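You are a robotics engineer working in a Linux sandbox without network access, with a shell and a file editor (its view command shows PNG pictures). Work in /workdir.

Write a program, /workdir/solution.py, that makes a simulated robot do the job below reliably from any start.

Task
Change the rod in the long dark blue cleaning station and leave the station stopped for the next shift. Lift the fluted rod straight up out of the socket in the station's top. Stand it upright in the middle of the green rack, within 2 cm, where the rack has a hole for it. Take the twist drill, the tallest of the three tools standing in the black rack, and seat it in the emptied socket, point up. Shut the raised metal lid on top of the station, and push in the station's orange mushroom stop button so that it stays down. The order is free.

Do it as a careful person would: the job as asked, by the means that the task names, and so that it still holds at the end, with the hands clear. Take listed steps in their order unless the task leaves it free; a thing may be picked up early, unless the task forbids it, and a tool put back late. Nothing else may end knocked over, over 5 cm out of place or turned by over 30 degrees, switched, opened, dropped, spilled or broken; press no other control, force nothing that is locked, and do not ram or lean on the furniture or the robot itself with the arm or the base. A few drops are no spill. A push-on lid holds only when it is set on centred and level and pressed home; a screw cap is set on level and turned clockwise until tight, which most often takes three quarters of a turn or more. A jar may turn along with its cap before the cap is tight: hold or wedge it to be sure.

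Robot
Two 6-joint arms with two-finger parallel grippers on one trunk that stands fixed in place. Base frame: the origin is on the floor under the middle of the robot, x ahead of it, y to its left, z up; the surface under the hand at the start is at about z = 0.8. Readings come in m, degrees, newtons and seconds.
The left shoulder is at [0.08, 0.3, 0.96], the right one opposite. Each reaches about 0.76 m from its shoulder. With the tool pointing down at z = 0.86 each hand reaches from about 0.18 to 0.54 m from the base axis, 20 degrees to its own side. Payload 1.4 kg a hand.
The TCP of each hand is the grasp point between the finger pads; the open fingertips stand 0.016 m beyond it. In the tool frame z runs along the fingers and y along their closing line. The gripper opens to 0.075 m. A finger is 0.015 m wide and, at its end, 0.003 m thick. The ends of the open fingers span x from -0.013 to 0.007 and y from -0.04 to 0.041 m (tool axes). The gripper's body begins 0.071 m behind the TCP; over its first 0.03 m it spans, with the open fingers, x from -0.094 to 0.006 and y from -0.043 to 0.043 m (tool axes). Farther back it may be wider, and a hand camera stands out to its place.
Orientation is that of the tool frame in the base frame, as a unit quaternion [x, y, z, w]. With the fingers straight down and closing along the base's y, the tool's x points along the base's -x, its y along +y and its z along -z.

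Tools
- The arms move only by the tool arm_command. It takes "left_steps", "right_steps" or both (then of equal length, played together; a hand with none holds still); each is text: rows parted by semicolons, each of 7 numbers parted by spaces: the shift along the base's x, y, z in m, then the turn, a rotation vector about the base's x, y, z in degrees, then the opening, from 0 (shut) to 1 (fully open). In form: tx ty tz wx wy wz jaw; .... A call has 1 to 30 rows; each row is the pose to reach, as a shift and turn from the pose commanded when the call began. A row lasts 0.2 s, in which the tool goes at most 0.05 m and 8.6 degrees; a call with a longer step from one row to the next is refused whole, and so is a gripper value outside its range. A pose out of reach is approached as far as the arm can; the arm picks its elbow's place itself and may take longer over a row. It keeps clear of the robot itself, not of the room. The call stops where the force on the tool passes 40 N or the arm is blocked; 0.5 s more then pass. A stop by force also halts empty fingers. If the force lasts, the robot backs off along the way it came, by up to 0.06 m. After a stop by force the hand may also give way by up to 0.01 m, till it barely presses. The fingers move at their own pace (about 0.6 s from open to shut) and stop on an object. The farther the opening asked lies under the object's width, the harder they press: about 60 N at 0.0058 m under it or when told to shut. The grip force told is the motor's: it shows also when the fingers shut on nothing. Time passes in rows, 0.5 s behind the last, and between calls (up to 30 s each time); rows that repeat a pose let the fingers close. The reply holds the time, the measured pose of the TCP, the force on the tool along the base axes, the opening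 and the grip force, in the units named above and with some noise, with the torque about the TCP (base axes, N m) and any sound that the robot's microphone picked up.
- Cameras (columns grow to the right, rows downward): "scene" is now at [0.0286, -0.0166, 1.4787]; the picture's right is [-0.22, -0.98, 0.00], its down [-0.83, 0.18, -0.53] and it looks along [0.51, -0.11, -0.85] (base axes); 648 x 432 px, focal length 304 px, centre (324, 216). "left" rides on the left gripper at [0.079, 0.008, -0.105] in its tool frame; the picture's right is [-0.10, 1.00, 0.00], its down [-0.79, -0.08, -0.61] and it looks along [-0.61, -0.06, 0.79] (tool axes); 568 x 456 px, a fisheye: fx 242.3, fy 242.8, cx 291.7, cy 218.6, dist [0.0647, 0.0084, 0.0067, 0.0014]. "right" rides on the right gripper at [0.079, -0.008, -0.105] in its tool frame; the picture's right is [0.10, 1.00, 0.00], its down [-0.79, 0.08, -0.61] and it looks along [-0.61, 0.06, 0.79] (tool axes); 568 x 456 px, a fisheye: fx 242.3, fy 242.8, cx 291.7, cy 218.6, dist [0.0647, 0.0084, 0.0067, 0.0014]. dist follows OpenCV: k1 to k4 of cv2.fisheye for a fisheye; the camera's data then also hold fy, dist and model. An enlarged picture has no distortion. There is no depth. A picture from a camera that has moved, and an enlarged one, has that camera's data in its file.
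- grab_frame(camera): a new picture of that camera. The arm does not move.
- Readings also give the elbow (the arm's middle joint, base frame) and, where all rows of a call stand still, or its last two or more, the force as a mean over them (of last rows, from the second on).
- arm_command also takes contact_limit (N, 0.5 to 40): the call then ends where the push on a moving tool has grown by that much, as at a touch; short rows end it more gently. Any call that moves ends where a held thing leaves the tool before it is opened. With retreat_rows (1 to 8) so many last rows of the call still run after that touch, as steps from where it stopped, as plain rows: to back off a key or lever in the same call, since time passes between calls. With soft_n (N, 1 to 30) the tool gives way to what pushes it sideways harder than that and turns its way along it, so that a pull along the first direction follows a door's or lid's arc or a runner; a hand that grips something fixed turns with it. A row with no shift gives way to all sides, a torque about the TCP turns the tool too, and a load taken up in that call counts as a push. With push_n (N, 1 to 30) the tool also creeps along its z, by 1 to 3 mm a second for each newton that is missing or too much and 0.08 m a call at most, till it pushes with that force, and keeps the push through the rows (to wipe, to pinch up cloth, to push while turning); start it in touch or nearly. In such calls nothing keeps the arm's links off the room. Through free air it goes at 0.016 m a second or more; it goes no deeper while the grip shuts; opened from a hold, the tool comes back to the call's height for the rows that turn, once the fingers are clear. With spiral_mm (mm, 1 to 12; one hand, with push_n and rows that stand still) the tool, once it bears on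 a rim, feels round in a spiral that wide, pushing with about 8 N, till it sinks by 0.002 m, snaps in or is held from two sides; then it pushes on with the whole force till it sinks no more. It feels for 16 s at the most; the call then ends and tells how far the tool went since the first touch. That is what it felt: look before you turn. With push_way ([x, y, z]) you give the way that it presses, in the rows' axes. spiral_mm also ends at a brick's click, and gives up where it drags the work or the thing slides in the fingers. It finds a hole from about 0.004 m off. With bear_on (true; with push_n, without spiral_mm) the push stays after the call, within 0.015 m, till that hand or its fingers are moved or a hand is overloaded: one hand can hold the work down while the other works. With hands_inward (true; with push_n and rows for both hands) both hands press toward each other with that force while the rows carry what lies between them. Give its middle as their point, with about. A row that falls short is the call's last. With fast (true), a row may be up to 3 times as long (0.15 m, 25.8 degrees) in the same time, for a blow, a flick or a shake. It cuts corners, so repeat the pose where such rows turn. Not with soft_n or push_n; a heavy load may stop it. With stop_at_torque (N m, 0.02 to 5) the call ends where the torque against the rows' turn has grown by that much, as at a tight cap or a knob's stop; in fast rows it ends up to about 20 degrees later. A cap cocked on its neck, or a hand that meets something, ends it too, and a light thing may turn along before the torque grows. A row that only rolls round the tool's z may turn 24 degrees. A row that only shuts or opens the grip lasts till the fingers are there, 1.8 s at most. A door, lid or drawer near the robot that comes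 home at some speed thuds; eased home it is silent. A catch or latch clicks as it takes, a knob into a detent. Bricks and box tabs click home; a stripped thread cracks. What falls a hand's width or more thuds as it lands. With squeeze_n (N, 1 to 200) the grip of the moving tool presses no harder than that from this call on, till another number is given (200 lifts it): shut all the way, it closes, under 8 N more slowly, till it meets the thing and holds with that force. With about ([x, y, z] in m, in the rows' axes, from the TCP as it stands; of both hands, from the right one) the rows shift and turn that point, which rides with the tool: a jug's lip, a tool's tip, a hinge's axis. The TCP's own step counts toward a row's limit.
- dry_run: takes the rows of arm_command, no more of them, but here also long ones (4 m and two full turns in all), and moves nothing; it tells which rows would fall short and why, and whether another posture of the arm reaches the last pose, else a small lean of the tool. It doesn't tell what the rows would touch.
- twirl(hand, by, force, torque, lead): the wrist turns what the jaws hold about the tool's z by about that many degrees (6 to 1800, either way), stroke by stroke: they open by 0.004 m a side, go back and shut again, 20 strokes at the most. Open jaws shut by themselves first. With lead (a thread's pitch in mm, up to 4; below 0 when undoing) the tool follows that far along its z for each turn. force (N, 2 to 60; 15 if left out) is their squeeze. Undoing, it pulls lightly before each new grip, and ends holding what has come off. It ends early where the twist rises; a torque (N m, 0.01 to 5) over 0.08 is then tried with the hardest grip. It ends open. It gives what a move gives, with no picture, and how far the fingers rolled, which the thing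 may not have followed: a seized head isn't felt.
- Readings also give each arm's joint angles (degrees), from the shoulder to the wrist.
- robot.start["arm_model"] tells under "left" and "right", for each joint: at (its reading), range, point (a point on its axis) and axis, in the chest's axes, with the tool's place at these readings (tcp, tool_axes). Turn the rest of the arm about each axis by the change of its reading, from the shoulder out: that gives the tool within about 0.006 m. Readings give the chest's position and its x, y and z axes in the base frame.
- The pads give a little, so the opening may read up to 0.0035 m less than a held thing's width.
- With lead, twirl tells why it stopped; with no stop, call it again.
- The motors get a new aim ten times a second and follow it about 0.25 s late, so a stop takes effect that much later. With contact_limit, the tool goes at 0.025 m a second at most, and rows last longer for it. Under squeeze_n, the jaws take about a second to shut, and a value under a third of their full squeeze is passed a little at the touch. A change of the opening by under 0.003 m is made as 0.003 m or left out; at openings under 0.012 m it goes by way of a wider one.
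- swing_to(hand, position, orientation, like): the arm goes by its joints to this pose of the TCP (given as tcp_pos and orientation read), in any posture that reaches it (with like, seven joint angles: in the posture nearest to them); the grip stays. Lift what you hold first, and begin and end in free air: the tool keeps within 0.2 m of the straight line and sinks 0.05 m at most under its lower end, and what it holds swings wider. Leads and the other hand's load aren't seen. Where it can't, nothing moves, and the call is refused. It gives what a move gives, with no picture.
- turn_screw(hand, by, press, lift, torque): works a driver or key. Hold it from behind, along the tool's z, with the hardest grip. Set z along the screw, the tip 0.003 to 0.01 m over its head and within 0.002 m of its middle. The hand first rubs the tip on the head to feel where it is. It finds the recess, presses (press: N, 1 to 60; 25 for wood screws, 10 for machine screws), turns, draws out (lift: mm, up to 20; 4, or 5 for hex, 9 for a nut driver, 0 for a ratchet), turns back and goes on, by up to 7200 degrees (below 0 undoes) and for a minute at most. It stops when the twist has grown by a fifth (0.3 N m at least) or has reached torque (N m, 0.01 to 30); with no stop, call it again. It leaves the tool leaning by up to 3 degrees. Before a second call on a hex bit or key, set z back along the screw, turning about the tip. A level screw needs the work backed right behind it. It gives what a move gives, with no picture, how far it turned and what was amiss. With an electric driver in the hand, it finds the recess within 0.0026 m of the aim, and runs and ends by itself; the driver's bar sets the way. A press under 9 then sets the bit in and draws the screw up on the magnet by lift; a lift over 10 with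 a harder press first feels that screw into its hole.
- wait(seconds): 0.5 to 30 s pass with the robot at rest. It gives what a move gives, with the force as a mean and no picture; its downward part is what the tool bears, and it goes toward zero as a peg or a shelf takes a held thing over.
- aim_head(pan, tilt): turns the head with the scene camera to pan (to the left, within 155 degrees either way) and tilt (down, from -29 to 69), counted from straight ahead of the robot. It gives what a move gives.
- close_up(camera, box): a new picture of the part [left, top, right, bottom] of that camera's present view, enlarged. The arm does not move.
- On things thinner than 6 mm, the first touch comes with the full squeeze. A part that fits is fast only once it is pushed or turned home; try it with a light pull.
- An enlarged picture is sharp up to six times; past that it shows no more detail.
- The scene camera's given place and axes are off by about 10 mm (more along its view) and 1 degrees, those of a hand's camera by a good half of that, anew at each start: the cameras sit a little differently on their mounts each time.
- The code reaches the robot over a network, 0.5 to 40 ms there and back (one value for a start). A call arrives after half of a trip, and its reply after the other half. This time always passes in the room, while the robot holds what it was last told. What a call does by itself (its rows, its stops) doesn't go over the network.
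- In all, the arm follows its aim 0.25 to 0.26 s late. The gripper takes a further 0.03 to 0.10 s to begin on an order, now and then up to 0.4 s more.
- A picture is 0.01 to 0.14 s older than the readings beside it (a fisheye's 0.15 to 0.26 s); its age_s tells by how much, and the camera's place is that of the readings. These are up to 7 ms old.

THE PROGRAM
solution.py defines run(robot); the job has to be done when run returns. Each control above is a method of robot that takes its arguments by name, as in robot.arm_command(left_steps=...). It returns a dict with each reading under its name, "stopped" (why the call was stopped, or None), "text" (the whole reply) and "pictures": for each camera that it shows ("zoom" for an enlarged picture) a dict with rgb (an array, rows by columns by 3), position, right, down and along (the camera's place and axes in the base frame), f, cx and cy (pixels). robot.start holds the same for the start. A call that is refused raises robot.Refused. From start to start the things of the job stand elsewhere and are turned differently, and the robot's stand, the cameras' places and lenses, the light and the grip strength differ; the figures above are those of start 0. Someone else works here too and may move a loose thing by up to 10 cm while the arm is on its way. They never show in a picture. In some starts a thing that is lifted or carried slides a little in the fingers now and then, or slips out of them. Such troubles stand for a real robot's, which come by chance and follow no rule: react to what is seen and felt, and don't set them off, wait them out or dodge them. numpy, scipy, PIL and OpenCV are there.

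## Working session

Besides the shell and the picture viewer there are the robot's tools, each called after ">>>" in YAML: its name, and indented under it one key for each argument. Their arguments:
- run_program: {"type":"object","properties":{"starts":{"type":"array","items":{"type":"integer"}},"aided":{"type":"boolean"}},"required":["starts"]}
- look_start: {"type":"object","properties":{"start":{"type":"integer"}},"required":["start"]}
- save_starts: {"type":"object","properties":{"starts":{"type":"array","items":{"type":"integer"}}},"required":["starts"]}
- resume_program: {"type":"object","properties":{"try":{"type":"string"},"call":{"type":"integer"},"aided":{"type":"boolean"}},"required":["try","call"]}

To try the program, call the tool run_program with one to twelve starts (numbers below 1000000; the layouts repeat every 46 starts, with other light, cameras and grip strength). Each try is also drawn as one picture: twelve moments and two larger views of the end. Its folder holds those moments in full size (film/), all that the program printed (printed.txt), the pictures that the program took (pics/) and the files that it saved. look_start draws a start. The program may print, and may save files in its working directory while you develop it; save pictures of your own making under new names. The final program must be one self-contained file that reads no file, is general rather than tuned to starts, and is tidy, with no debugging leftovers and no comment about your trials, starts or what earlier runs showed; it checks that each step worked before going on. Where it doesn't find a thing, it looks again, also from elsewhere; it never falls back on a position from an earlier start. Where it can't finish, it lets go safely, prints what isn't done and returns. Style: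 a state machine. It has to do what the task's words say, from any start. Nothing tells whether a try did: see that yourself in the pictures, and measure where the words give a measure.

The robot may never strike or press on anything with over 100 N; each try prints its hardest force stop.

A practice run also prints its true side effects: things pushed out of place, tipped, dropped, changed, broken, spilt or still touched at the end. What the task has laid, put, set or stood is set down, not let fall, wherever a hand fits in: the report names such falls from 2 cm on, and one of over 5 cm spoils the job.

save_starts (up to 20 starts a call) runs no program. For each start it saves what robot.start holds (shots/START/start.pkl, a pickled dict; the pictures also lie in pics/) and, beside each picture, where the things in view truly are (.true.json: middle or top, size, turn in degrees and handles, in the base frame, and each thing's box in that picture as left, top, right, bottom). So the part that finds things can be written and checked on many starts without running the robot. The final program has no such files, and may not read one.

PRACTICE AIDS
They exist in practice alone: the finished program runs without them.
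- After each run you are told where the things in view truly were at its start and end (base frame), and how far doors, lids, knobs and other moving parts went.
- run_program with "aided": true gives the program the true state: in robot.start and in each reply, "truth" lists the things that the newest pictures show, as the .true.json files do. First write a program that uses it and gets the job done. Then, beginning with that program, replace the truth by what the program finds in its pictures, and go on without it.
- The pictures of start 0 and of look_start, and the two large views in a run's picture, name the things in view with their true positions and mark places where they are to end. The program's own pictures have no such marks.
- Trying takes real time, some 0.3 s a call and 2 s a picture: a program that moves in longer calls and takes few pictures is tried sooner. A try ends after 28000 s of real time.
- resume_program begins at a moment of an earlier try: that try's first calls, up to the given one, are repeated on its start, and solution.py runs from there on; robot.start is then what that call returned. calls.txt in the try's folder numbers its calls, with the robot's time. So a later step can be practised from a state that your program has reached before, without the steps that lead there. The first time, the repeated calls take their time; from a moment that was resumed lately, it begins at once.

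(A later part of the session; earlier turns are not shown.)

```bash
cd /workdir; cat src/p5_job.py
```

```text
class Job:
    """The state machine. Each state is a method that checks its own work and gives the next state."""

    def __init__(self, robot):
        self.rig = Rig(robot)
        self.arms = [Arm(self.rig, 'left'), Arm(self.rig, 'right')]
        self.worker = None
        self.green, self.black, self.socket = Rack('green rack', 3, True), Rack('black rack', 4, False), Socket()
        self.button = None
        self.rod, self.drill = Piece('rod', 0.1), Piece('drill', 0.089)
        self.piece, self.held = None, None
        self.agenda = [self.begin, self.survey, self.press_button, self.inspect, self.shut_lid,
                       self.choose_rod, self.choose_drill, self.finish]
        self.done, self.failures = set(), collections.Counter()

    # ---- getting about ----

    def nearer(self, point):
        return self.arms[int(point[1] < 0)]

    def blocks(self, but=None):
        """What the hands must keep clear of, but for the tool in one hole."""
        station = self.socket.frame
        found = [block(Frame([0, 0, 0]), [0, -2, 0], [2, 2, TABLE + 0.016]),
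                 block(Frame([0, 0, 0]), [-1, -0.45, 0], [0.17, 0.45, 0.89]),
                 block(station, [-0.087, -0.46, -0.1], [0.2, 0.45, 0.0]),
                 block(self.button, [-0.025, -0.05, 0], [0.15, 0.05, CAP_HEIGHT])]
        if 'lid' not in self.done:
            found.append(block(station, [-0.02, -0.07, 0], [0.065, -0.02, 0.145]))
        found += [block(rack.frame, [*-rack.half, -0.04], [*rack.half, 0]) for rack in (self.green, self.black)]
        for holder in (self.green, self.black, self.socket):
            found += [block(Hole(holder, index).mouth(), [-ROD_RADIUS, -ROD_RADIUS, 0], [ROD_RADIUS, ROD_RADIUS, height])
                      for index, height in holder.tools.items()
                      if Hole(holder, index) != but]
        return found

    def balls(self, arm):
        """The balls that cover a hand and what it holds."""
        if not self.held or arm is not self.worker:
            return HAND_BALLS
        return np.vstack([HAND_BALLS, np.c_[self.held(np.outer([0, 0.02, 0.04, 0.06], UP)), np.full(4, 0.008)]])

    def travel(self, arm, goal):
        """Takes an arm to these joint angles over the things on the bench, by the shortest way that is clear."""
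        start, blocks, balls = arm.joints(), self.blocks(), self.balls(arm)
        if abs(start[0]) > 1.3 and start[1] < -0.3:
            arm.swing(folded(goal[0]))
            start = arm.joints()

        def gap(stops):
            return min(clearance(arm.tool(a + (b - a) * part), blocks, balls)
                       for a, b in zip([start] + stops, stops) for part in np.linspace(0, 1, 16))

        enough = min(0.035, *(clearance(arm.tool(q), blocks, balls) - 0.002 for q in (start, goal)))
        ways = [[goal]] + [[raised(start, by), raised(goal, by), goal] for by in (12, 25)]
        arm.swing(*max(ways, key=lambda stops: min(gap(stops), enough)))

    def park(self, arm):
        if abs(arm.joints()[0]) < 1.3:
            self.travel(arm, folded(arm.joints()[0]))
        arm.swing(folded(1.4 * arm.side))

    def view_from(self, arm, point, stands):
        """Goes to the first stand (heading, pitch, way back, height) that the arm reaches with ease."""
        for heading, pitch, back, height in stands:
            tool = Frame(point - back * level(heading) + height * UP, facing(heading, pitch))
            if arm.leeway(tool) > 4:
                return self.travel(arm, arm.reach(tool))
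        raise Trouble(f'the {arm.name} hand cannot get a view of {np.round(point, 2)}')

    def withdraw(self):
        """Lifts each hand that is near something straight off it."""
        for arm in self.arms:
            for _ in range(8):
                if not self.button or clearance(arm.tool(), self.blocks(), self.balls(arm)) > 0.025:
                    break
                with contextlib.suppress(Trouble):
                    arm.line(self.lifted(arm, 0.015), step=0.004)

    def lifted(self, arm, rise):
        """The tool's pose so much higher, and nearer to the shoulder if the arm's length asks it."""
        tool = arm.tool().shifted(rise * UP)
        short = max(0.002 - solve(arm.side, tool)[1], 0)
        return tool.shifted(-short * level(bearing(arm.side, tool.origin)))

    # ---- looking ----

    def search(self, rack):
        """Finds a rack with the head, sweeping the bench."""
        for tilt_by, x in ((0, 0.36), (6, 0.45), (-6, 0.28)):
            for y in sorted((0.0, 0.3, -0.3, 0.6, -0.6), key=lambda y: abs(y - rack.frame.origin[1])):
                near = Frame([x, y, RACK_TOP], rack.frame.axes)
                view = self.rig.head(np.degrees(np.arctan2(y, x)), min(62 - 25 * abs(y) + tilt_by, 68))
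                view = self.rig.picture('scene', view.box(near(circle(16) * 0.24), 120))
                frame = rack.find(view, near, 0.26, 0.15, FROM_HEAD)
                if frame:
                    view = self.rig.picture('scene', self.rig.picture('scene').box(frame(rack.holes * 2.4), 110))
                    frame = rack.refine(view, frame, (0.004, 0.004, 0.01), FROM_HEAD)
                if frame:
                    rack.frame, rack.overview = frame, (view, frame)
                    return
        raise Trouble(f'the {rack.name} was not found')

    def sight_rack(self, rack):
        """Looks at a rack from above with the hand's camera. Gives the picture and the rack's frame in it."""
        arm = self.worker
        for attempt, back in enumerate((0.03, 0.1, 0.03, 0.06)):
            if attempt == 2:
                self.park(arm)
                self.search(rack)
            middle = rack.frame.origin
            heading = bearing(arm.side, middle) + (0, 20, -20)[self.failures.total() % 3]
            self.view_from(arm, middle, [(heading, pitch, back, 0.145 + back / 2) for pitch in (60, 70, 80, 90, 45)])
            frame = rack.find(arm.look(), rack.frame, 0.19, 0.4, LOOSE)
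            if frame:
                view = arm.look(frame(rack.holes * 1.5) + np.array([0, 0.08])[:, None, None] * UP)
                frame = rack.refine(view, frame, (0.003, 0.003, 0.006), LOOSE)
            if frame:
                print('DBG sighted', rack.name, np.round(1000 * (frame.origin - rack.frame.origin)))
                rack.frame = frame
                return view, frame
        raise Trouble(f'the {rack.name} is not where it was seen')

    def sight_station(self, arm, near, finder, size):
        """Finds the socket's ring or the button's disc with the hand's camera."""
        heading = bearing(arm.side, near.origin)
        for aside, height in ((0.035, 0.14), (-0.035, 0.12), (0.0, 0.16)):
            self.view_from(arm, near.origin + arm.side * aside * level(heading + 90),
                           [(heading, pitch, back, height) for back in (0.11, 0.14, 0.17) for pitch in (35, 28)])
            frame = finder(arm.look(near(circle(8) * 0.1)), near, 0.08, LOOSE)
            frame = frame and finder(arm.look(frame(circle(8) * size)), frame, 0.01, LOOSE)
            if frame:
                return frame
        raise Trouble('a part of the station is not where it was expected')

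    def sight(self, holder):
        if holder is self.socket:
            holder.frame = self.sight_station(self.worker, holder.frame, holder.find, 0.03)
        else:
            self.sight_rack(holder)

    def track(self, holder, must=True):
        """Follows the socket or a rack from close by. Gives the picture, or None if it was not made out."""
        near = holder.frame
        around = near(holder.holes[:, None] + circle(8) * 0.022)
        view = self.worker.look(np.vstack([*around, near(0.02 * UP)]))
        for reach in (0.004, 0.014, 0.028)[:2 + must]:
            frame = holder.refine(view, near, np.array([1, 0.7, 1]) * reach, TIGHT if holder is self.socket else LOOSE)
            if frame:
                holder.frame = frame
                return view
        if must:
            raise Trouble(f'the {holder.name} was lost from view')
        return None

    # ---- handling rods ----

    def holding(self):
        return 0.005 < self.worker.width() < 0.013

    def check_hold(self):
        if not self.holding():
            raise Trouble('the fingers hold nothing')

    def plan_grasp(self, hole):
        """The heading and the grasp for the piece in a hole, such that it can be set into its goal as well."""
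        arm, piece, blocks, plans = self.worker, self.piece, self.blocks(hole), []
        for pitch, ahead in [(pitch, 0.0) for pitch in np.arange(25, 9, -2.5)] + [(15, 0.005), (12.5, 0.005)]:
            held = grasp(piece.length, pitch, ahead)
            (here, heading), (there, _) = (h.best_heading(arm, held, blocks) for h in (hole, piece.goal))
            plans.append((min(here, there, 8) + 0.1 * pitch - 600 * ahead, heading, held))
        _, heading, held = max(plans, key=lambda plan: plan[0])
        print('DBG plan', np.round([p[0] for p in plans], 1), round(heading - bearing(arm.side, hole.mouth().origin)))
        return heading, held

    def take(self, hole):
        """Lifts the piece straight out of a hole."""
        arm, depth = self.worker, hole.holder.depth
        heading, held = self.plan_grasp(hole)
        arm.grip(hole.holder.opening)
        self.travel(arm, arm.reach(hole.hover(arm, held, heading, 0.055)))
        over = max(0.016, self.piece.length - depth + 0.018 - held.local(np.zeros(3))[2])
        arm.arrive(hole.hover(arm, held, heading, over, over - 0.014))
        self.track(hole.holder)
        arm.line(hole.pose(held, heading, 0.0), step=0.008)
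        arm.steer(held, hole.mouth(heading) * Frame(-0.008 * UP))
        self.track(hole.holder, must=False)
        bottom = hole.mouth(heading) * Frame(-depth * UP)
        for gain in GAINS:
            arm.steer(held, bottom, gain)
            foot = bottom.inverse() * arm.tool() * held
            print('DBG pick', np.round(1000 * foot.origin, 1), np.round(np.degrees(foot.up[:2]), 1))
            if np.abs(foot.origin / [0.0025, 0.002, 0.003]).max() < 1 and np.abs(foot.up[:2]).max() < 0.035:
                break
        arm.grip(0.0)
        if not self.holding():
            arm.grip(hole.holder.opening)
            raise Trouble(f'the fingers missed the {self.piece.name}')
        found = arm.tool().inverse() * bottom
        self.held = Frame(found.origin * [1, 0, 1], align(held.up, unit(found.up * [1, 0, 1])) @ held.axes)
        print('DBG held', arm.width(), np.round(1000 * found.origin, 1), np.round(found.up, 3))
        hole.holder.tools.pop(hole.index, None)
        arm.bear(ROD_WEIGHT)
        for _ in range(6):
            height = self.foot(hole, heading).origin[2]
            print('DBG lift', np.round(1000 * self.foot(hole, heading).origin, 1))
            if height > 0.003:
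                break
            arm.line(arm.tool().shifted(min(0.008 - height, 0.012) * hole.mouth().up), step=0.004)
        arm.line(hole.hover(arm, self.held, heading, 0.06))
        self.check_hold()

    def foot(self, hole, heading):
        """The frame of the held rod's foot, as seen from a hole's mouth."""
        return hole.mouth(heading).inverse() * self.worker.tool() * self.held

    def measure_held(self, slides):
        """Tells from a close picture how the rod now sits in the fingers, trying how far it may have slid down."""
        arm = self.worker
        foot = arm.tool() * self.held
        view = arm.look(foot(np.outer([-max(slides) - 0.012, 0.018 - min(slides)], UP)))
        for slide in slides:
            place = Silhouette(view, foot, -slide - 0.011, -slide + 0.016).foot()
            print('DBG slid', slide, place if place is None else np.round(1000 * place, 1))
            if place is not None:
                up = unit(self.held.local(np.zeros(3))[2] * UP - place)
                self.held = self.held * Frame(place, align(UP, up))
                return True
        return False

    def come_over(self, hole):
        """Brings the held rod over a hole and measures how it has slid in the fingers. Gives the heading."""
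        arm = self.worker
        for _ in range(3):
            planned = self.held
            score, heading = hole.best_heading(arm, planned, self.blocks())
            print('DBG put', round(score, 1), round(heading - bearing(arm.side, hole.mouth().origin)))
            if score < -8:
                raise Trouble(f'the {hole.holder.name} is out of reach with this grasp')
            self.travel(arm, arm.reach(hole.hover(arm, planned, heading, 0.065)))
            arm.line(hole.hover(arm, planned, heading, 0.04), step=0.01)
            self.measure_held(SLIDES)
            arm.arrive(hole.hover(arm, self.held, heading, 0.022, 0.012), step=0.01)
            self.check_hold()
            self.track(hole.holder)
            if self.measure_held(SLIDES) and self.held.up @ planned.up > np.cos(0.045):
                break
            arm.line(self.lifted(arm, 0.03))
        return heading

    def find_mouth(self, hole, heading, aim):
        """Steers the held rod's foot to just over a place in a hole's mouth and lowers it. Tells whether it went in."""
        arm = self.worker
        for step, gain in enumerate(GAINS):
            mouth = hole.mouth(heading)
            descent = jacobian(arm.side, arm.joints(), mouth.origin)[:3] @ arm.dip() @ mouth.axes
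            arm.steer(self.held, mouth * Frame(aim - (0.005 if step else 0.009) * descent), gain)
            self.check_hold()
            self.track(hole.holder)
            if not step:
                self.measure_held(SLIDES[:2])
            foot = self.foot(hole, heading)
            height = foot.origin[2]
            off = foot.origin + max(height, 0) * descent - aim
            print('DBG seek', np.round(1000 * off[:2], 1), np.round(1000 * height, 1), np.round(np.degrees(foot.up[:2]), 1))
            if height < -0.0025 or (np.linalg.norm(off[:2]) < 0.001 and height < 0.01 and np.abs(foot.up[:2]).max() < 0.05):
                break
        above = arm.aim
        for _ in range(4):
            arm.lower(max(height, 0) + 0.0035)
            self.track(hole.holder, must=False)
            before, height = height, self.foot(hole, heading).origin[2]
            print('DBG down', np.round(1000 * self.foot(hole, heading).origin, 1))
            if height < -0.003:
                return True
            if (before < 0.001 and height > -0.0012) or height > before - 0.001:
                break
        arm.approach(above)
        return False

    def sink(self, hole, heading):
        """Takes the rod's foot down to the bottom of the hole that it is in."""
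        arm, stalls, before = self.worker, 0, np.inf
        while True:
            left = hole.holder.depth + self.foot(hole, heading).origin[2]
            stalls, before = stalls + (left > before - 0.0015), left
            print('DBG seat', np.round(1000 * self.foot(hole, heading).origin, 1))
            if left < 0.002 or stalls > 1:
                break
            arm.line(arm.tool().shifted(-min(left, 0.005) * hole.mouth().up), step=0.004)
        arm.bear(-2.0)
        left = hole.holder.depth + self.foot(hole, heading).origin[2]
        print('DBG pushed', np.round(1000 * self.foot(hole, heading).origin, 1))
        arm.bear(0.0)
        if left > 0.009:
            raise Trouble(f'the {self.piece.name} does not go down in the {hole.holder.name}')

    def put(self, hole):
        """Sets the held piece down to the bottom of a hole, lets go and lifts the hand off it."""
        arm = self.worker
        arm.bear(ROD_WEIGHT, rows=1)
        heading = self.come_over(hole)
        if not any(self.find_mouth(hole, heading, np.array([beyond, 0, 0]) / 1000) for beyond in (0, 0, -1, 0, 1, -1)):
            raise Trouble(f'the hole of the {hole.holder.name} was not found')
        self.sink(hole, heading)
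        arm.grip(hole.holder.opening)
        held, self.held = self.held, None
        hole.holder.tools[hole.index] = self.piece.length - hole.holder.depth
        arm.swing(arm.reach(self.lifted(arm, 0.02)))
        arm.line(hole.hover(arm, held, heading, 0.055))

    def stands_in(self, hole):
        mouth = hole.mouth()
        view = self.worker.look(mouth([[0, 0, 0], [0, 0, 0.02]]))
        return Silhouette(view, mouth, 0.003, 0.016).stands()

    # ---- the states ----

    def next_part(self):
        self.failures.clear()
        return self.agenda.pop(0)

    def begin(self):
        for arm in self.arms:
            arm.grip(FULL_OPENING)
            arm.swing(arm.joints() + np.radians([0, -12, -10, 5, 0, 0]))
            arm.anchor(np.radians([40 * arm.side, -20, 100, -15, 0, 0]))
            arm.find_camera()
            arm.swing(folded(1.4 * arm.side))
        return self.next_part

    def survey(self):
        for pan, tilt in ((0, 48), (-25, 45), (25, 45), (-50, 40), (0, 30)):
            view = self.rig.head(pan, tilt)
            button = find_button(view, Frame([0.7, 0, STATION_TOP]), (0.3, 0.8), FROM_HEAD)
            if button:
                break
        else:
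            raise Trouble('the stop button was not found')
        place = view.meet(view.project(button.origin), Frame(STATION_TOP * UP)) + STATION_TOP * UP
        self.button = Frame(place, spin(2, station_turn(view, place)))
        self.socket.frame = self.button * Frame(BUTTON_TO_SOCKET)
        self.socket.tools[0] = self.rod.length - self.socket.depth
        for rack, beside in ((self.green, 0.05), (self.black, -0.15)):
            rack.frame = Frame([0.35, self.socket.frame.origin[1] + beside, RACK_TOP])
            self.search(rack)
        self.worker = self.nearer(self.socket.frame.origin)
        return self.next_part

    def press_button(self):
        arm = self.nearer(self.button.origin)
        arm.grip(0.0)
        disc = arm.learn(self.sight_station(arm, self.button, find_button, 0.065), STATION_TOP)
        heading = bearing(arm.side, disc.origin)

        def over(height):
            return Frame(disc(height * UP), facing(heading, pitch)) * Frame(-TIP)

        for pitch in (40, 35, 30, 25, 20, 15):
            if arm.leeway(over(0.06)) > 8:
                break
        arm.line(over(CAP_HEIGHT + 0.025))
        view = arm.look(disc(circle(8) * 0.06))
        disc = find_button(view, disc, 0.01, LOOSE) or disc
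        print('DBG cap before', cap_height(view, disc), pitch)
        self.rig.sounds.clear()
        arm.line(over(CAP_HEIGHT - 0.002), step=0.006)
        for force in range(4 + 3 * self.failures.total(), 21, 2):
            if arm.bear(-force, TIP, rows=4) or self.rig.heard('click'):
                break
        print('DBG force', force, self.rig.sounds, disc.local(arm.tool()(TIP)))
        arm.bear(0.0, rows=4)
        arm.swing(arm.reach(over(CAP_HEIGHT + 0.025)))
        view = arm.look(disc(circle(8) * 0.06))
        disc = find_button(view, disc, 0.01, LOOSE)
        down = self.rig.heard('click') or (disc and cap_height(view, disc) < CAP_HEIGHT - 0.7 * CAP_TRAVEL)
        print('DBG cap after', disc and cap_height(view, disc))
        arm.line(arm.tool().shifted(0.04 * UP - 0.1 * level(heading)))
        if not down:
            raise Trouble('the stop button did not stay down')
        self.done.add('button')
        if arm is not self.worker:
            self.park(arm)
        return self.next_part

    def inspect(self):
        """Tells what stands in the racks, and which tool is the drill."""
        if self.failures['inspect']:
            self.park(self.worker)
        for rack in (self.green, self.black):
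            if self.failures['inspect']:
                self.search(rack)
            close = self.sight_rack(rack)
            rack.measure_tools([rack.overview, close])
            rack.frame = self.worker.learn(rack.frame, RACK_TOP)
            print('DBG tools', rack.name, {k: round(float(v), 3) for k, v in rack.tools.items()})
        heights = sorted(self.black.tools.values())
        if len(heights) < 2 or heights[-1] - heights[-2] < 0.007:
            raise Trouble('no tool in the black rack is plainly the tallest')
        self.drill.home = Hole(self.black, max(self.black.tools, key=self.black.tools.get))
        return self.next_part

    def shut_lid(self):
        arm = self.worker
        arm.grip(0.0)
        self.sight(self.socket)
        self.socket.frame = arm.learn(self.socket.frame, STATION_TOP)

        def at(x, y, z):
            """The fingertips at a place by the socket, or as near as the arm is long."""
            place = self.socket.frame([x, y, z])
            tool = Frame(place, facing(bearing(arm.side, place), 8)) * Frame(-TIP)
            return tool * Frame(min(solve(arm.side, tool)[1] - 0.002, 0) * UP)

        arm.line(at(-0.09, -0.005, 0.085))
        self.rig.sounds.clear()
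        arm.line(at(-0.04, -0.005, 0.106))
        arm.line(at(-0.002, -0.012, 0.106), step=0.01)
        for y, z in ((-0.065, 0.1), (-0.095, 0.088), (-0.11, 0.08), (-0.12, 0.072), (-0.13, 0.066)):
            arm.line(at(-0.002, y, z), step=0.008)
            print('DBG lid', y, self.rig.sounds)
            if self.rig.heard('click'):
                break
        arm.line(at(-0.06, -0.06, 0.11))
        if not self.rig.heard('click'):
            raise Trouble('the lid did not fall shut')
        self.done.add('lid')
        return self.next_part

    def choose_rod(self):
        self.piece = self.rod
        self.rod.hole = self.rod.home = Hole(self.socket, 0)
        self.rod.goal = Hole(self.green, 4)
        return self.take_piece

    def choose_drill(self):
        if self.socket.tools or not self.drill.home:
            return self.next_part
        self.piece = self.drill
        self.drill.hole, self.drill.goal = self.drill.home, Hole(self.socket, 0)
        self.sight(self.black)
        return self.take_piece

    def take_piece(self):
        self.take(self.piece.hole)
        return self.set_piece

    def set_piece(self):
        goal = self.piece.goal
        if goal.holder is not self.socket or self.failures:
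            self.sight(goal.holder)
        self.piece.hole = goal
        self.put(goal)
        return self.find_piece

    def put_back(self):
        """Returns the piece to where it came from, for a fresh grasp."""
        self.sight(self.piece.home.holder)
        self.piece.hole = self.piece.home
        self.put(self.piece.home)
        return self.find_piece

    def find_piece(self):
        """Looks whether the piece stands where it was last worked at, or in a hole nearby."""
        piece, last = self.piece, self.piece.hole
        holder = last.holder
        holder.tools[last.index] = piece.length - holder.depth
        self.sight(holder)
        del holder.tools[last.index]
        free = [Hole(holder, index) for index in range(len(holder.holes)) if index not in holder.tools]
        for hole in sorted(free, key=lambda hole: hole != last):
            if self.stands_in(hole):
                piece.hole, holder.tools[hole.index] = hole, piece.length - holder.depth
                if hole != piece.goal:
                    return self.take_piece
                self.done.add(piece.name)
                return self.next_part
        print(f'The {piece.name} does not stand in the {holder.name}.')
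        return self.next_part

    def finish(self):
        for arm in self.arms:
            self.park(arm)
        return None

    def after_trouble(self, state):
        """The state to go on with: the same once more, a way round the trouble, or the next part of the job."""
        self.failures[state.__name__] += 1
        if self.held and not self.holding():
            self.held, self.worker.load = None, 0.0
        self.withdraw()
        if state in (self.begin, self.survey, self.finish):
            return state if self.failures.total() < 3 else None
        if state in (self.press_button, self.inspect, self.shut_lid, self.choose_drill):
            return state if self.failures.total() < 4 else self.next_part
        if self.failures.total() > 8:
            return self.next_part
        if self.held:
            return self.put_back if state == self.set_piece and self.failures['set_piece'] % 2 == 0 else self.set_piece
        return self.find_piece


def run(robot):
    job = Job(robot)
    state = job.next_part
    while state:
        print('DBG state', state.__name__)
        try:
            state = state()
        except Trouble as trouble:
            print(f'{state.__name__}: {trouble}')
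            state = job.after_trouble(state)
    for part, left in (('button', 'the stop button is not pressed'), ('lid', 'the lid is not shut'),
                       ('rod', 'the rod is not in the green rack'), ('drill', 'the drill is not in the socket')):
        if part not in job.done:
            print(f'Not done: {left}.')
```

```bash
cd /workdir/dev; cat wrapper.py harness.py ed.py walk.py hk.py b5.py pv.py; ls; ls ../runs | tail -20
```

```text
import sys; sys.path.insert(0,'/workdir/dev')
from harness import *
import traceback, builtins
P=module()
def run(robot):
    robot=Logger(robot);out=open('dbg.txt','w');open('prog.py','w').write(source())
    def pr(*a):
        builtins.print(len(robot.log),*a,file=out,flush=True)
        if not str(a[0]).startswith('DBG'):builtins.print(*a)
    P.print=pr
    try: P.run(robot)
    except Exception as e: traceback.print_exc(file=out);out.flush();print('EXC',repr(e))
    finally: robot.save()
import pickle,os,sys,json,numpy as np,cv2,glob,time
np.set_printoptions(precision=4,suppress=True,linewidth=170)
class Logger:
    """Wraps the robot, keeps every call; hides the truth from the program."""
    def __init__(s,robot):
        s.robot=robot;s.Refused=robot.Refused;s.log=[];s.full=robot.start
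        s.start={k:v for k,v in robot.start.items() if k!='truth'};s.truth={}
        s.note(robot.start)
    def note(s,r):
        T=r.get('truth') or []
        if isinstance(T,dict):T=T['things']
        for t in T:s.truth[t['name']]=t
    def __getattr__(s,name):
        def f(**kw):
            try:r=getattr(s.robot,name)(**kw)
            except s.Refused as e:
                s.log.append((name,kw,('refused',str(e))));raise
            s.log.append((name,kw,pack(r)));s.note(r)
            return {k:v for k,v in r.items() if k!='truth'}
        return f
    def save(s):pickle.dump((pack(s.full),s.log),open('log.pkl','wb'))
def pack(r):
    r=dict(r);r['pictures']={c:{**p,'rgb':cv2.imencode('.png',p['rgb'],[cv2.IMWRITE_PNG_COMPRESSION,1])[1]} for c,p in r.get('pictures',{}).items()};return r
def unpack(r):
    r=dict(r);r['pictures']={c:{**p,'rgb':cv2.imdecode(p['rgb'],1)} for c,p in r['pictures'].items()};return r
def load(run):
    return pickle.load(open(run+'/log.pkl','rb'))
class End(BaseException):pass
class Replay:
    class Refused(Exception):pass
    def __init__(s,run):
        st,s.log=load(run);s.start=unpack(st);s.i=0;s.truth={};s.note(st)
    note=Logger.note
    def __getattr__(s,name):
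        def f(**kw):
            if s.i>=len(s.log) or s.log[s.i][0]!=name:raise End(f'call {s.i+1} {name} vs {s.log[s.i][0] if s.i<len(s.log) else None}')
            r=s.log[s.i][2];s.i+=1
            if isinstance(r,tuple):raise s.Refused(r[1])
            s.note(r);return unpack(r)
        return f
def source():
    return '\n\n'.join(open(f).read() for f in sorted(glob.glob('/workdir/src/p*.py')))
def module():
    import types
    src=source();m=types.ModuleType('prog');sys.modules['prog']=m
    path='/tmp/prog_%d.py'%os.getpid();open(path,'w').write(src)
    exec(compile(src,path,'exec'),m.__dict__);return m
def sub(path,a,b,new):
    path='/workdir/src/'+path;s=open(path).read();assert s.count(a)==1,(a,s.count(a));i=s.index(a);j=s.index(b,i) if b else len(s)
    open(path,'w').write(s[:i]+new+s[j:])
def rep(path,a,b):
    path='/workdir/src/'+path;s=open(path).read();assert s.count(a)==1,(a,s.count(a));open(path,'w').write(s.replace(a,b))
C,V,A,L,J='p1_core.py','p2_vision.py','p3_arm.py','p4_plan.py','p5_job.py'
import sys; sys.path.insert(0,'/workdir/dev');sys.path.insert(0,'/workdir')
from harness import *
P=module();globals().update({k:v for k,v in P.__dict__.items() if not k.startswith('__')})
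from mont import mont
class Fake:pass
def walk(run):
    """yields (call number, name, kw, view, arms, truth) for each picture"""
    st,log=load(run);rig=Fake();rig.robot=Fake();rig.robot.start=unpack(st);rig.readings=dict(st)
    arms={h:Arm(rig,h) for h in('left','right')};T={}
    def note(r):
        t=r.get('truth') or [];t=t['things'] if isinstance(t,dict) else t
        for x in t:T[x['name']]=x
    note(st)
    for i,(n,kw,r) in enumerate(log):
        if isinstance(r,tuple):continue
        rig.readings.update(r);note(r)
        for c,p in unpack(r)['pictures'].items():
            v=View(p);h=kw['camera']
            if h in arms:
                a=arms[h];v=v.carried(a.tool()*Frame(a.mount)*a.tool(a.read()).inverse())
            yield i+1,h,kw,v,arms,T
def bgr(v):return np.ascontiguousarray(v.rgb[...,::-1].astype(np.uint8))
def dots(im,px,c=(0,0,255),r=1):
    for p in np.reshape(px,(-1,2)):
        if np.abs(p).max()<5000:cv2.circle(im,tuple(np.round(p*16).astype(int)),int(r*16),c,-1,cv2.LINE_AA,4)
    return im
# replays a run with its own program, calling hook(module, replay) first
from feet import *
class Done(BaseException):pass
def replay(run,hook,quiet=True):
    run='/workdir/runs/'+run;m=own(run);r=Replay(run);jobs=[]
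    J0=m.Job.__init__
    def init(s,robot):J0(s,robot);m.job=s
    m.Job.__init__=init
    if not quiet:m.print=lambda *a:print(r.i,*a)
    hook(m,r)
    try:m.run(r)
    except Done:pass
    except End as e:print('END',e)
    return m,r
def bgr(v):return np.ascontiguousarray(v.rgb[...,::-1].astype(np.uint8))
def dots(im,px,c=(0,0,255),r=1):
    for p in np.reshape(px,(-1,2)):
        if np.abs(p).max()<5000:cv2.circle(im,tuple(np.round(p*16).astype(int)),int(r*16),c,-1,cv2.LINE_AA,4)
    return im
def sheet(ims,cols,w=400,path='/workdir/pics/m.png'):
    ims=[cv2.resize(i,None,fx=w/i.shape[1],fy=w/i.shape[1],interpolation=cv2.INTER_AREA) for i in ims];H=max(i.shape[0] for i in ims)
    s=np.zeros((H*((len(ims)+cols-1)//cols),w*cols,3),np.uint8)
    for k,i in enumerate(ims):s[k//cols*H:k//cols*H+i.shape[0],k%cols*w:k%cols*w+i.shape[1]]=i
    cv2.imwrite(path,s)
from hk import *
ims=[]
def mk(calls):
  def hook(m,r):
    got=set()
    of=m.Silhouette.foot
    def ff(s):
        out=of(s)
        if r.i in calls and r.i not in got:
            got.add(r.i)
            im=np.ascontiguousarray(s.picture[...,::-1].astype(np.uint8))
            for al,ac in s.flanks:dots(im,np.c_[(ac-s.across[0])/s.cell,(al-s.along[0])/s.cell],r=0.6)
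            cv2.putText(im,str(r.i),(4,20),0,0.5,(0,255,255),1);ims.append(im);print(r.i,out,s.eye,s.along[[0,-1]])
        if r.i>=max(calls):raise Done()
        return out
    m.Silhouette.foot=ff
  return hook
for a in sys.argv[1:]:
    run,c=a.split(':');replay(run,mk([int(x) for x in c.split(',')]))
sheet(ims,6,250)
import sys
from walk import *
# pv.py out cols scale run:call ...
out,cols,scale=sys.argv[1],int(sys.argv[2]),float(sys.argv[3]);ims=[];cache={}
for a in sys.argv[4:]:
    run,calls=a.split(':')
    if run not in cache:cache[run]=load('/workdir/runs/'+run)[1]
    for c in calls.split(','):
        n,kw,r=cache[run][int(c)-1]
        for cam,p in unpack(r)['pictures'].items():
            im=np.ascontiguousarray(p['rgb'][...,::-1]);s=scale*570/im.shape[1];im=cv2.resize(im,None,fx=s,fy=s,interpolation=cv2.INTER_AREA)
            cv2.putText(im,f'{run}:{c}',(4,14),0,0.45,(0,255,255),1);ims.append(im)
H=max(i.shape[0] for i in ims);W=max(i.shape[1] for i in ims)
sheet=np.zeros((H*((len(ims)+cols-1)//cols),W*cols,3),np.uint8)
for k,i in enumerate(ims):sheet[k//cols*H:k//cols*H+i.shape[0],k%cols*W:k%cols*W+i.shape[1]]=i
cv2.imwrite('/workdir/'+out,sheet)
__pycache__
an1.py
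an10.py
an11.py
an12.py
an13.py
an14.py
an15.py
an16.py
an17.py
an18.py
an19.py
an2.py
an20.py
an21.py
an3.py
an4.py
an5.py
an6.py
an7.py
an8.py
an9.py
b1.py
b2.py
b3.py
b4.py
b5.py
base.py
ed.py
feas.py
feet.pkl
feet.py
fit1.py
foot2.py
foot3.py
foot4.py
harness.py
hk.py
moves.pkl
pv.py
rep.py
show.sh
slides.py
slips.py
stops.py
tips.pkl
tips.py
tips2.py
tools.pkl
tools.py
tools2.py
tools3.py
vis.py
walk.py
wrapper.py
025_start3
025_start4
025_start9
026_start11
026_start14
026_start15
026_start16
026_start17
026_start18
026_start19
026_start21
026_start23
026_start24
026_start4
026_start9
027_start11
027_start16
027_start17
027_start23
027_start27
```

```bash
cd /workdir; cat runs/027_start17/dbg.txt | sed -n 1,400p | grep -v 'holes\|round' | tail -120; cat dev/an16*; cat dev/slips.py
```

```text
62 DBG lid -0.11 ['heard: click']
63 DBG state next_part
63 DBG state choose_rod
63 DBG state take_piece
63 DBG plan [-96.5  -9.4  -3.6   1.9   5.    4.7   2.8   3.4   2.9] 0
71 DBG pick [ 0.5 -2.9  0.7] [ 1.2 -0. ]
72 DBG pick [0.2 2.3 0.5] [1.2 0. ]
73 DBG pick [-0.4  0.3 -1.4] [1.3 0.1]
74 DBG held 0.0084 [74.8 -0.4 20.1] [-0.96   0.    -0.278]
75 DBG lift [  0.6   0.4 -18.3]
76 DBG lift [ 0.7  0.4 -6.3]
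77 DBG lift [-0.6 -0.1  4.9]
78 DBG state set_piece
81 DBG sighted green rack [ 3. -2. -2.]
82 DBG put 3.2 0
85 DBG foot 0.69 0.85 [0.9283 1.0039]
85 DBG slid 0.0 [ 0.9 -0.5  0.2]
88 DBG foot 0.73 0.89 [1.0038 1.0038]
88 DBG slid 0.0 [0.2 0.4 0. ]
91 DBG foot 1.0 1.0 [1.0009 1.0009]
91 DBG slid 0.0 [ 0.1  0.1 -0.1]
91 DBG seek [-1.4 -1.7] 7.8 [ 0.8 -0.7]
93 DBG seek [ 0.9 -0.5] 5.8 [ 0.7 -0.6]
95 DBG seek [-0.6  0.2] 4.4 [ 0.7 -0.3]
97 DBG down [-0.2  0.2 -0.3]
99 DBG down [-0.4  0.2 -2.1]
101 DBG down [-0.   0.4 -5. ]
101 DBG seat [-0.   0.4 -5. ]
102 DBG seat [-0.   0.7 -9.3]
103 DBG seat [ -0.3   0.5 -15.1]
104 DBG seat [ -0.2   0.5 -19.8]
105 DBG seat [ -0.2   0.9 -25. ]
106 DBG pushed [ -1.    0.1 -27.4]
110 DBG state find_piece
113 DBG sighted green rack [ 3.  2. -4.]
114 DBG stands [0.8857 0.9048] [np.float64(-4.9), np.float64(4.9)]
114 DBG state next_part
114 DBG state choose_drill
117 DBG sighted black rack [ 3. -1.  0.]
117 DBG state take_piece
117 DBG plan [-96.5  -4.8   1.    4.9   3.2  -2.9  -9.    1.6  -4.9] -13
125 DBG pick [ 0.9 -1.6 -0.7] [1.4 0.1]
126 DBG held 0.0082 [68.5  0.8 20.8] [-0.946 -0.002 -0.324]
127 DBG lift [  0.2  -0.5 -25.6]
128 DBG lift [ 2.1  0.1 -9.7]
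129 DBG lift [ 2.1 -0.6  2.3]
130 DBG lift [ 2.2 -0.6  7.4]
131 DBG state set_piece
132 DBG put -1.4 0
135 DBG foot 0.44 0.03 [0.9996 0.9996]
135 DBG slid 0.0 None
135 DBG foot 1.0 0.49 [0.9996 0.5292]
135 DBG slid 0.011 [ -0.7  -0.2 -14.9]
138 DBG foot 0.58 0.61 [0.9997 0.6077]
138 DBG slid 0.0 [-3.7  0.3  1.2]
139 DBG put 2.2 0
142 DBG foot 0.72 0.95 [1.0057 0.909 ]
142 DBG slid 0.0 [ 1.6 -0.1 -0.7]
146 DBG foot 0.89 0.87 [1.0027 1.0027]
146 DBG slid 0.0 [-1.4  0.4  1. ]
149 DBG foot 0.71 0.96 [1.0001 1.0183]
149 DBG slid 0.0 [ 0.9 -0.3 -0.5]
149 DBG seek [0.9 0.1] 14.3 [-2.  -0.1]
151 DBG seek [-0.7 -1.7] 1.2 [-0.4  0.1]
153 DBG seek [1.1 0.3] 7.6 [-1.1 -0. ]
155 DBG seek [-0.2 -0.1] 5.5 [-0.9 -0.2]
157 DBG down [-0.1  0.1 -0.4]
159 DBG down [ 0.3  0.1 -0.5]
163 DBG foot 0.94 0.96 [1.0011 1.0103]
163 DBG slid 0.0 [ 0.7 -0.1 -0.4]
163 DBG seek [-1. -0.] 8.5 [-1.3 -0.1]
165 DBG down [0.4 0.4 2.4]
167 DBG down [ 1.3  0.4 -0.7]
169 DBG down [ 1.6  0.9 -0.9]
173 DBG foot 0.58 0.51 [0.9995 0.9995]
173 DBG slid 0.0 [-0.5 -0.4 -0.2]
173 DBG seek [-0.4 -0.1] 5.6 [-0.5  0.3]
175 DBG down [-1.7 -0.3  2.5]
177 DBG down [-0.6  0.1 -1. ]
179 DBG down [-0.4  0.3 -1.1]
183 DBG foot 0.88 0.92 [1.0049 0.9957]
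183 DBG slid 0.0 [0.3 0.  0.1]
183 DBG seek [1. 0.] 10.0 [-1.4  0. ]
185 DBG down [ 3.3  0.1 -1.1]
187 DBG down [ 6.4  0.3 -0.9]
191 DBG foot 0.69 0.95 [0.9261 0.9076]
191 DBG slid 0.0 [-0.4  0.3 -0.6]
191 DBG seek [-0.5  0.7] 10.2 [-1.1 -0.2]
193 DBG seek [-0.6  0. ] 1.0 [-0.5 -0. ]
195 DBG down [-0.2  0.7 -0.8]
197 DBG down [ 0.1  0.8 -1.5]
201 DBG foot 0.95 0.93 [1.0041 0.9949]
201 DBG slid 0.0 [-0.  -0.1  0.5]
201 DBG seek [0.5 0.1] 8.4 [-0.6 -0. ]
203 DBG down [ 0.1  0.7 -0.9]
205 DBG down [ 1.   0.4 -1.3]
206 set_piece: the hole of the socket was not found
208 DBG state set_piece
214 DBG put -1.3 0
217 DBG foot 0.68 0.73 [1.0012 0.905 ]
217 DBG slid 0.0 [0.3 0.  0.1]
220 DBG foot 0.86 0.9 [1.0039 1.0039]
220 DBG slid 0.0 [-1.6  0.1  0.5]
223 DBG foot 0.88 0.85 [0.9986 0.9351]
223 DBG slid 0.0 [ 0.7  0.2 -0.7]
223 DBG seek [ 0.9 -0.3] 13.9 [-1.2 -0.2]
225 DBG seek [ 0.5 -0.9] 1.6 [-0.4 -0.3]
227 DBG seek [-0.9  1.6] 2.8 [-0.2 -0.1]
229 DBG seek [-0.3 -0.6] 0.9 [0.1 0.1]
231 DBG down [ 0.6  0.2 -3.1]
231 DBG seat [ 0.6  0.2 -3.1]
232 DBG seat [ 0.7 -0.1 -5.7]
233 DBG seat [ 0.6  0.1 -7.2]
234 DBG seat [  0.9   0.5 -12. ]
235 DBG seat [  0.8   0.6 -17. ]
236 DBG pushed [ -1.8   0.  -19.5]
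240 DBG state find_piece
244 DBG stands [0.9898 0.9898] [np.float64(-5.3), np.float64(4.5)]
244 DBG state next_part
244 DBG state finish
from walk import *
run=sys.argv[1];a,b=int(sys.argv[2]),int(sys.argv[3]);key=sys.argv[4]
st,log=load('/workdir/runs/'+run);last=None
for i in range(a-1,b):
    n,kw,r=log[i]
    if isinstance(r,tuple):continue
    t=r.get('truth') or [];t=t['things'] if isinstance(t,dict) else t
    s=[f"{x['name'][:8]} {x.get('centre')} tilt {x.get('tilt')} yaw {x.get('yaw')}" for x in t if any(k in x['name'] for k in key.split(','))]
    h='right' if 'right' in str(kw) else 'left'
    print(i+1,n[:5],r.get(h+'_tcp_pos'),r.get(h+'_grip_width'),r.get('stopped') or '',s if s!=last else '');last=s
from harness import *
import re
for run in sum([sorted(glob.glob('/workdir/runs/'+p)) for p in sys.argv[1:]],[]):
    if not os.path.exists(run+'/log.pkl'):continue
    st,log=load(run)
    for i,(n,kw,r) in enumerate(log):
        if isinstance(r,tuple) or not r.get('stopped') or 'left the tool' not in r['stopped']:continue
        h='left' if 'left_steps' in kw else 'right';print(run.split('/')[-1],i+1,r['stopped'][:20])
        for j in range(max(0,i-5),i+1):
            n2,k2,r2=log[j]
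            if n2=='arm_command':
                rows=np.array([[float(x) for x in s.split()] for s in k2[h+'_steps'].split(';')])
                print('   ',j+1,r2['clock'],len(rows),'rows, to',np.round(1000*rows[-1,:3]),'tcp',r2[h+'_tcp_pos'],'w',r2[h+'_grip_width'],'F',r2[h+'_ft_force'],r2[h+'_finger_force'],[l for l in r2['text'].splitlines() if l.startswith('heard')])
```

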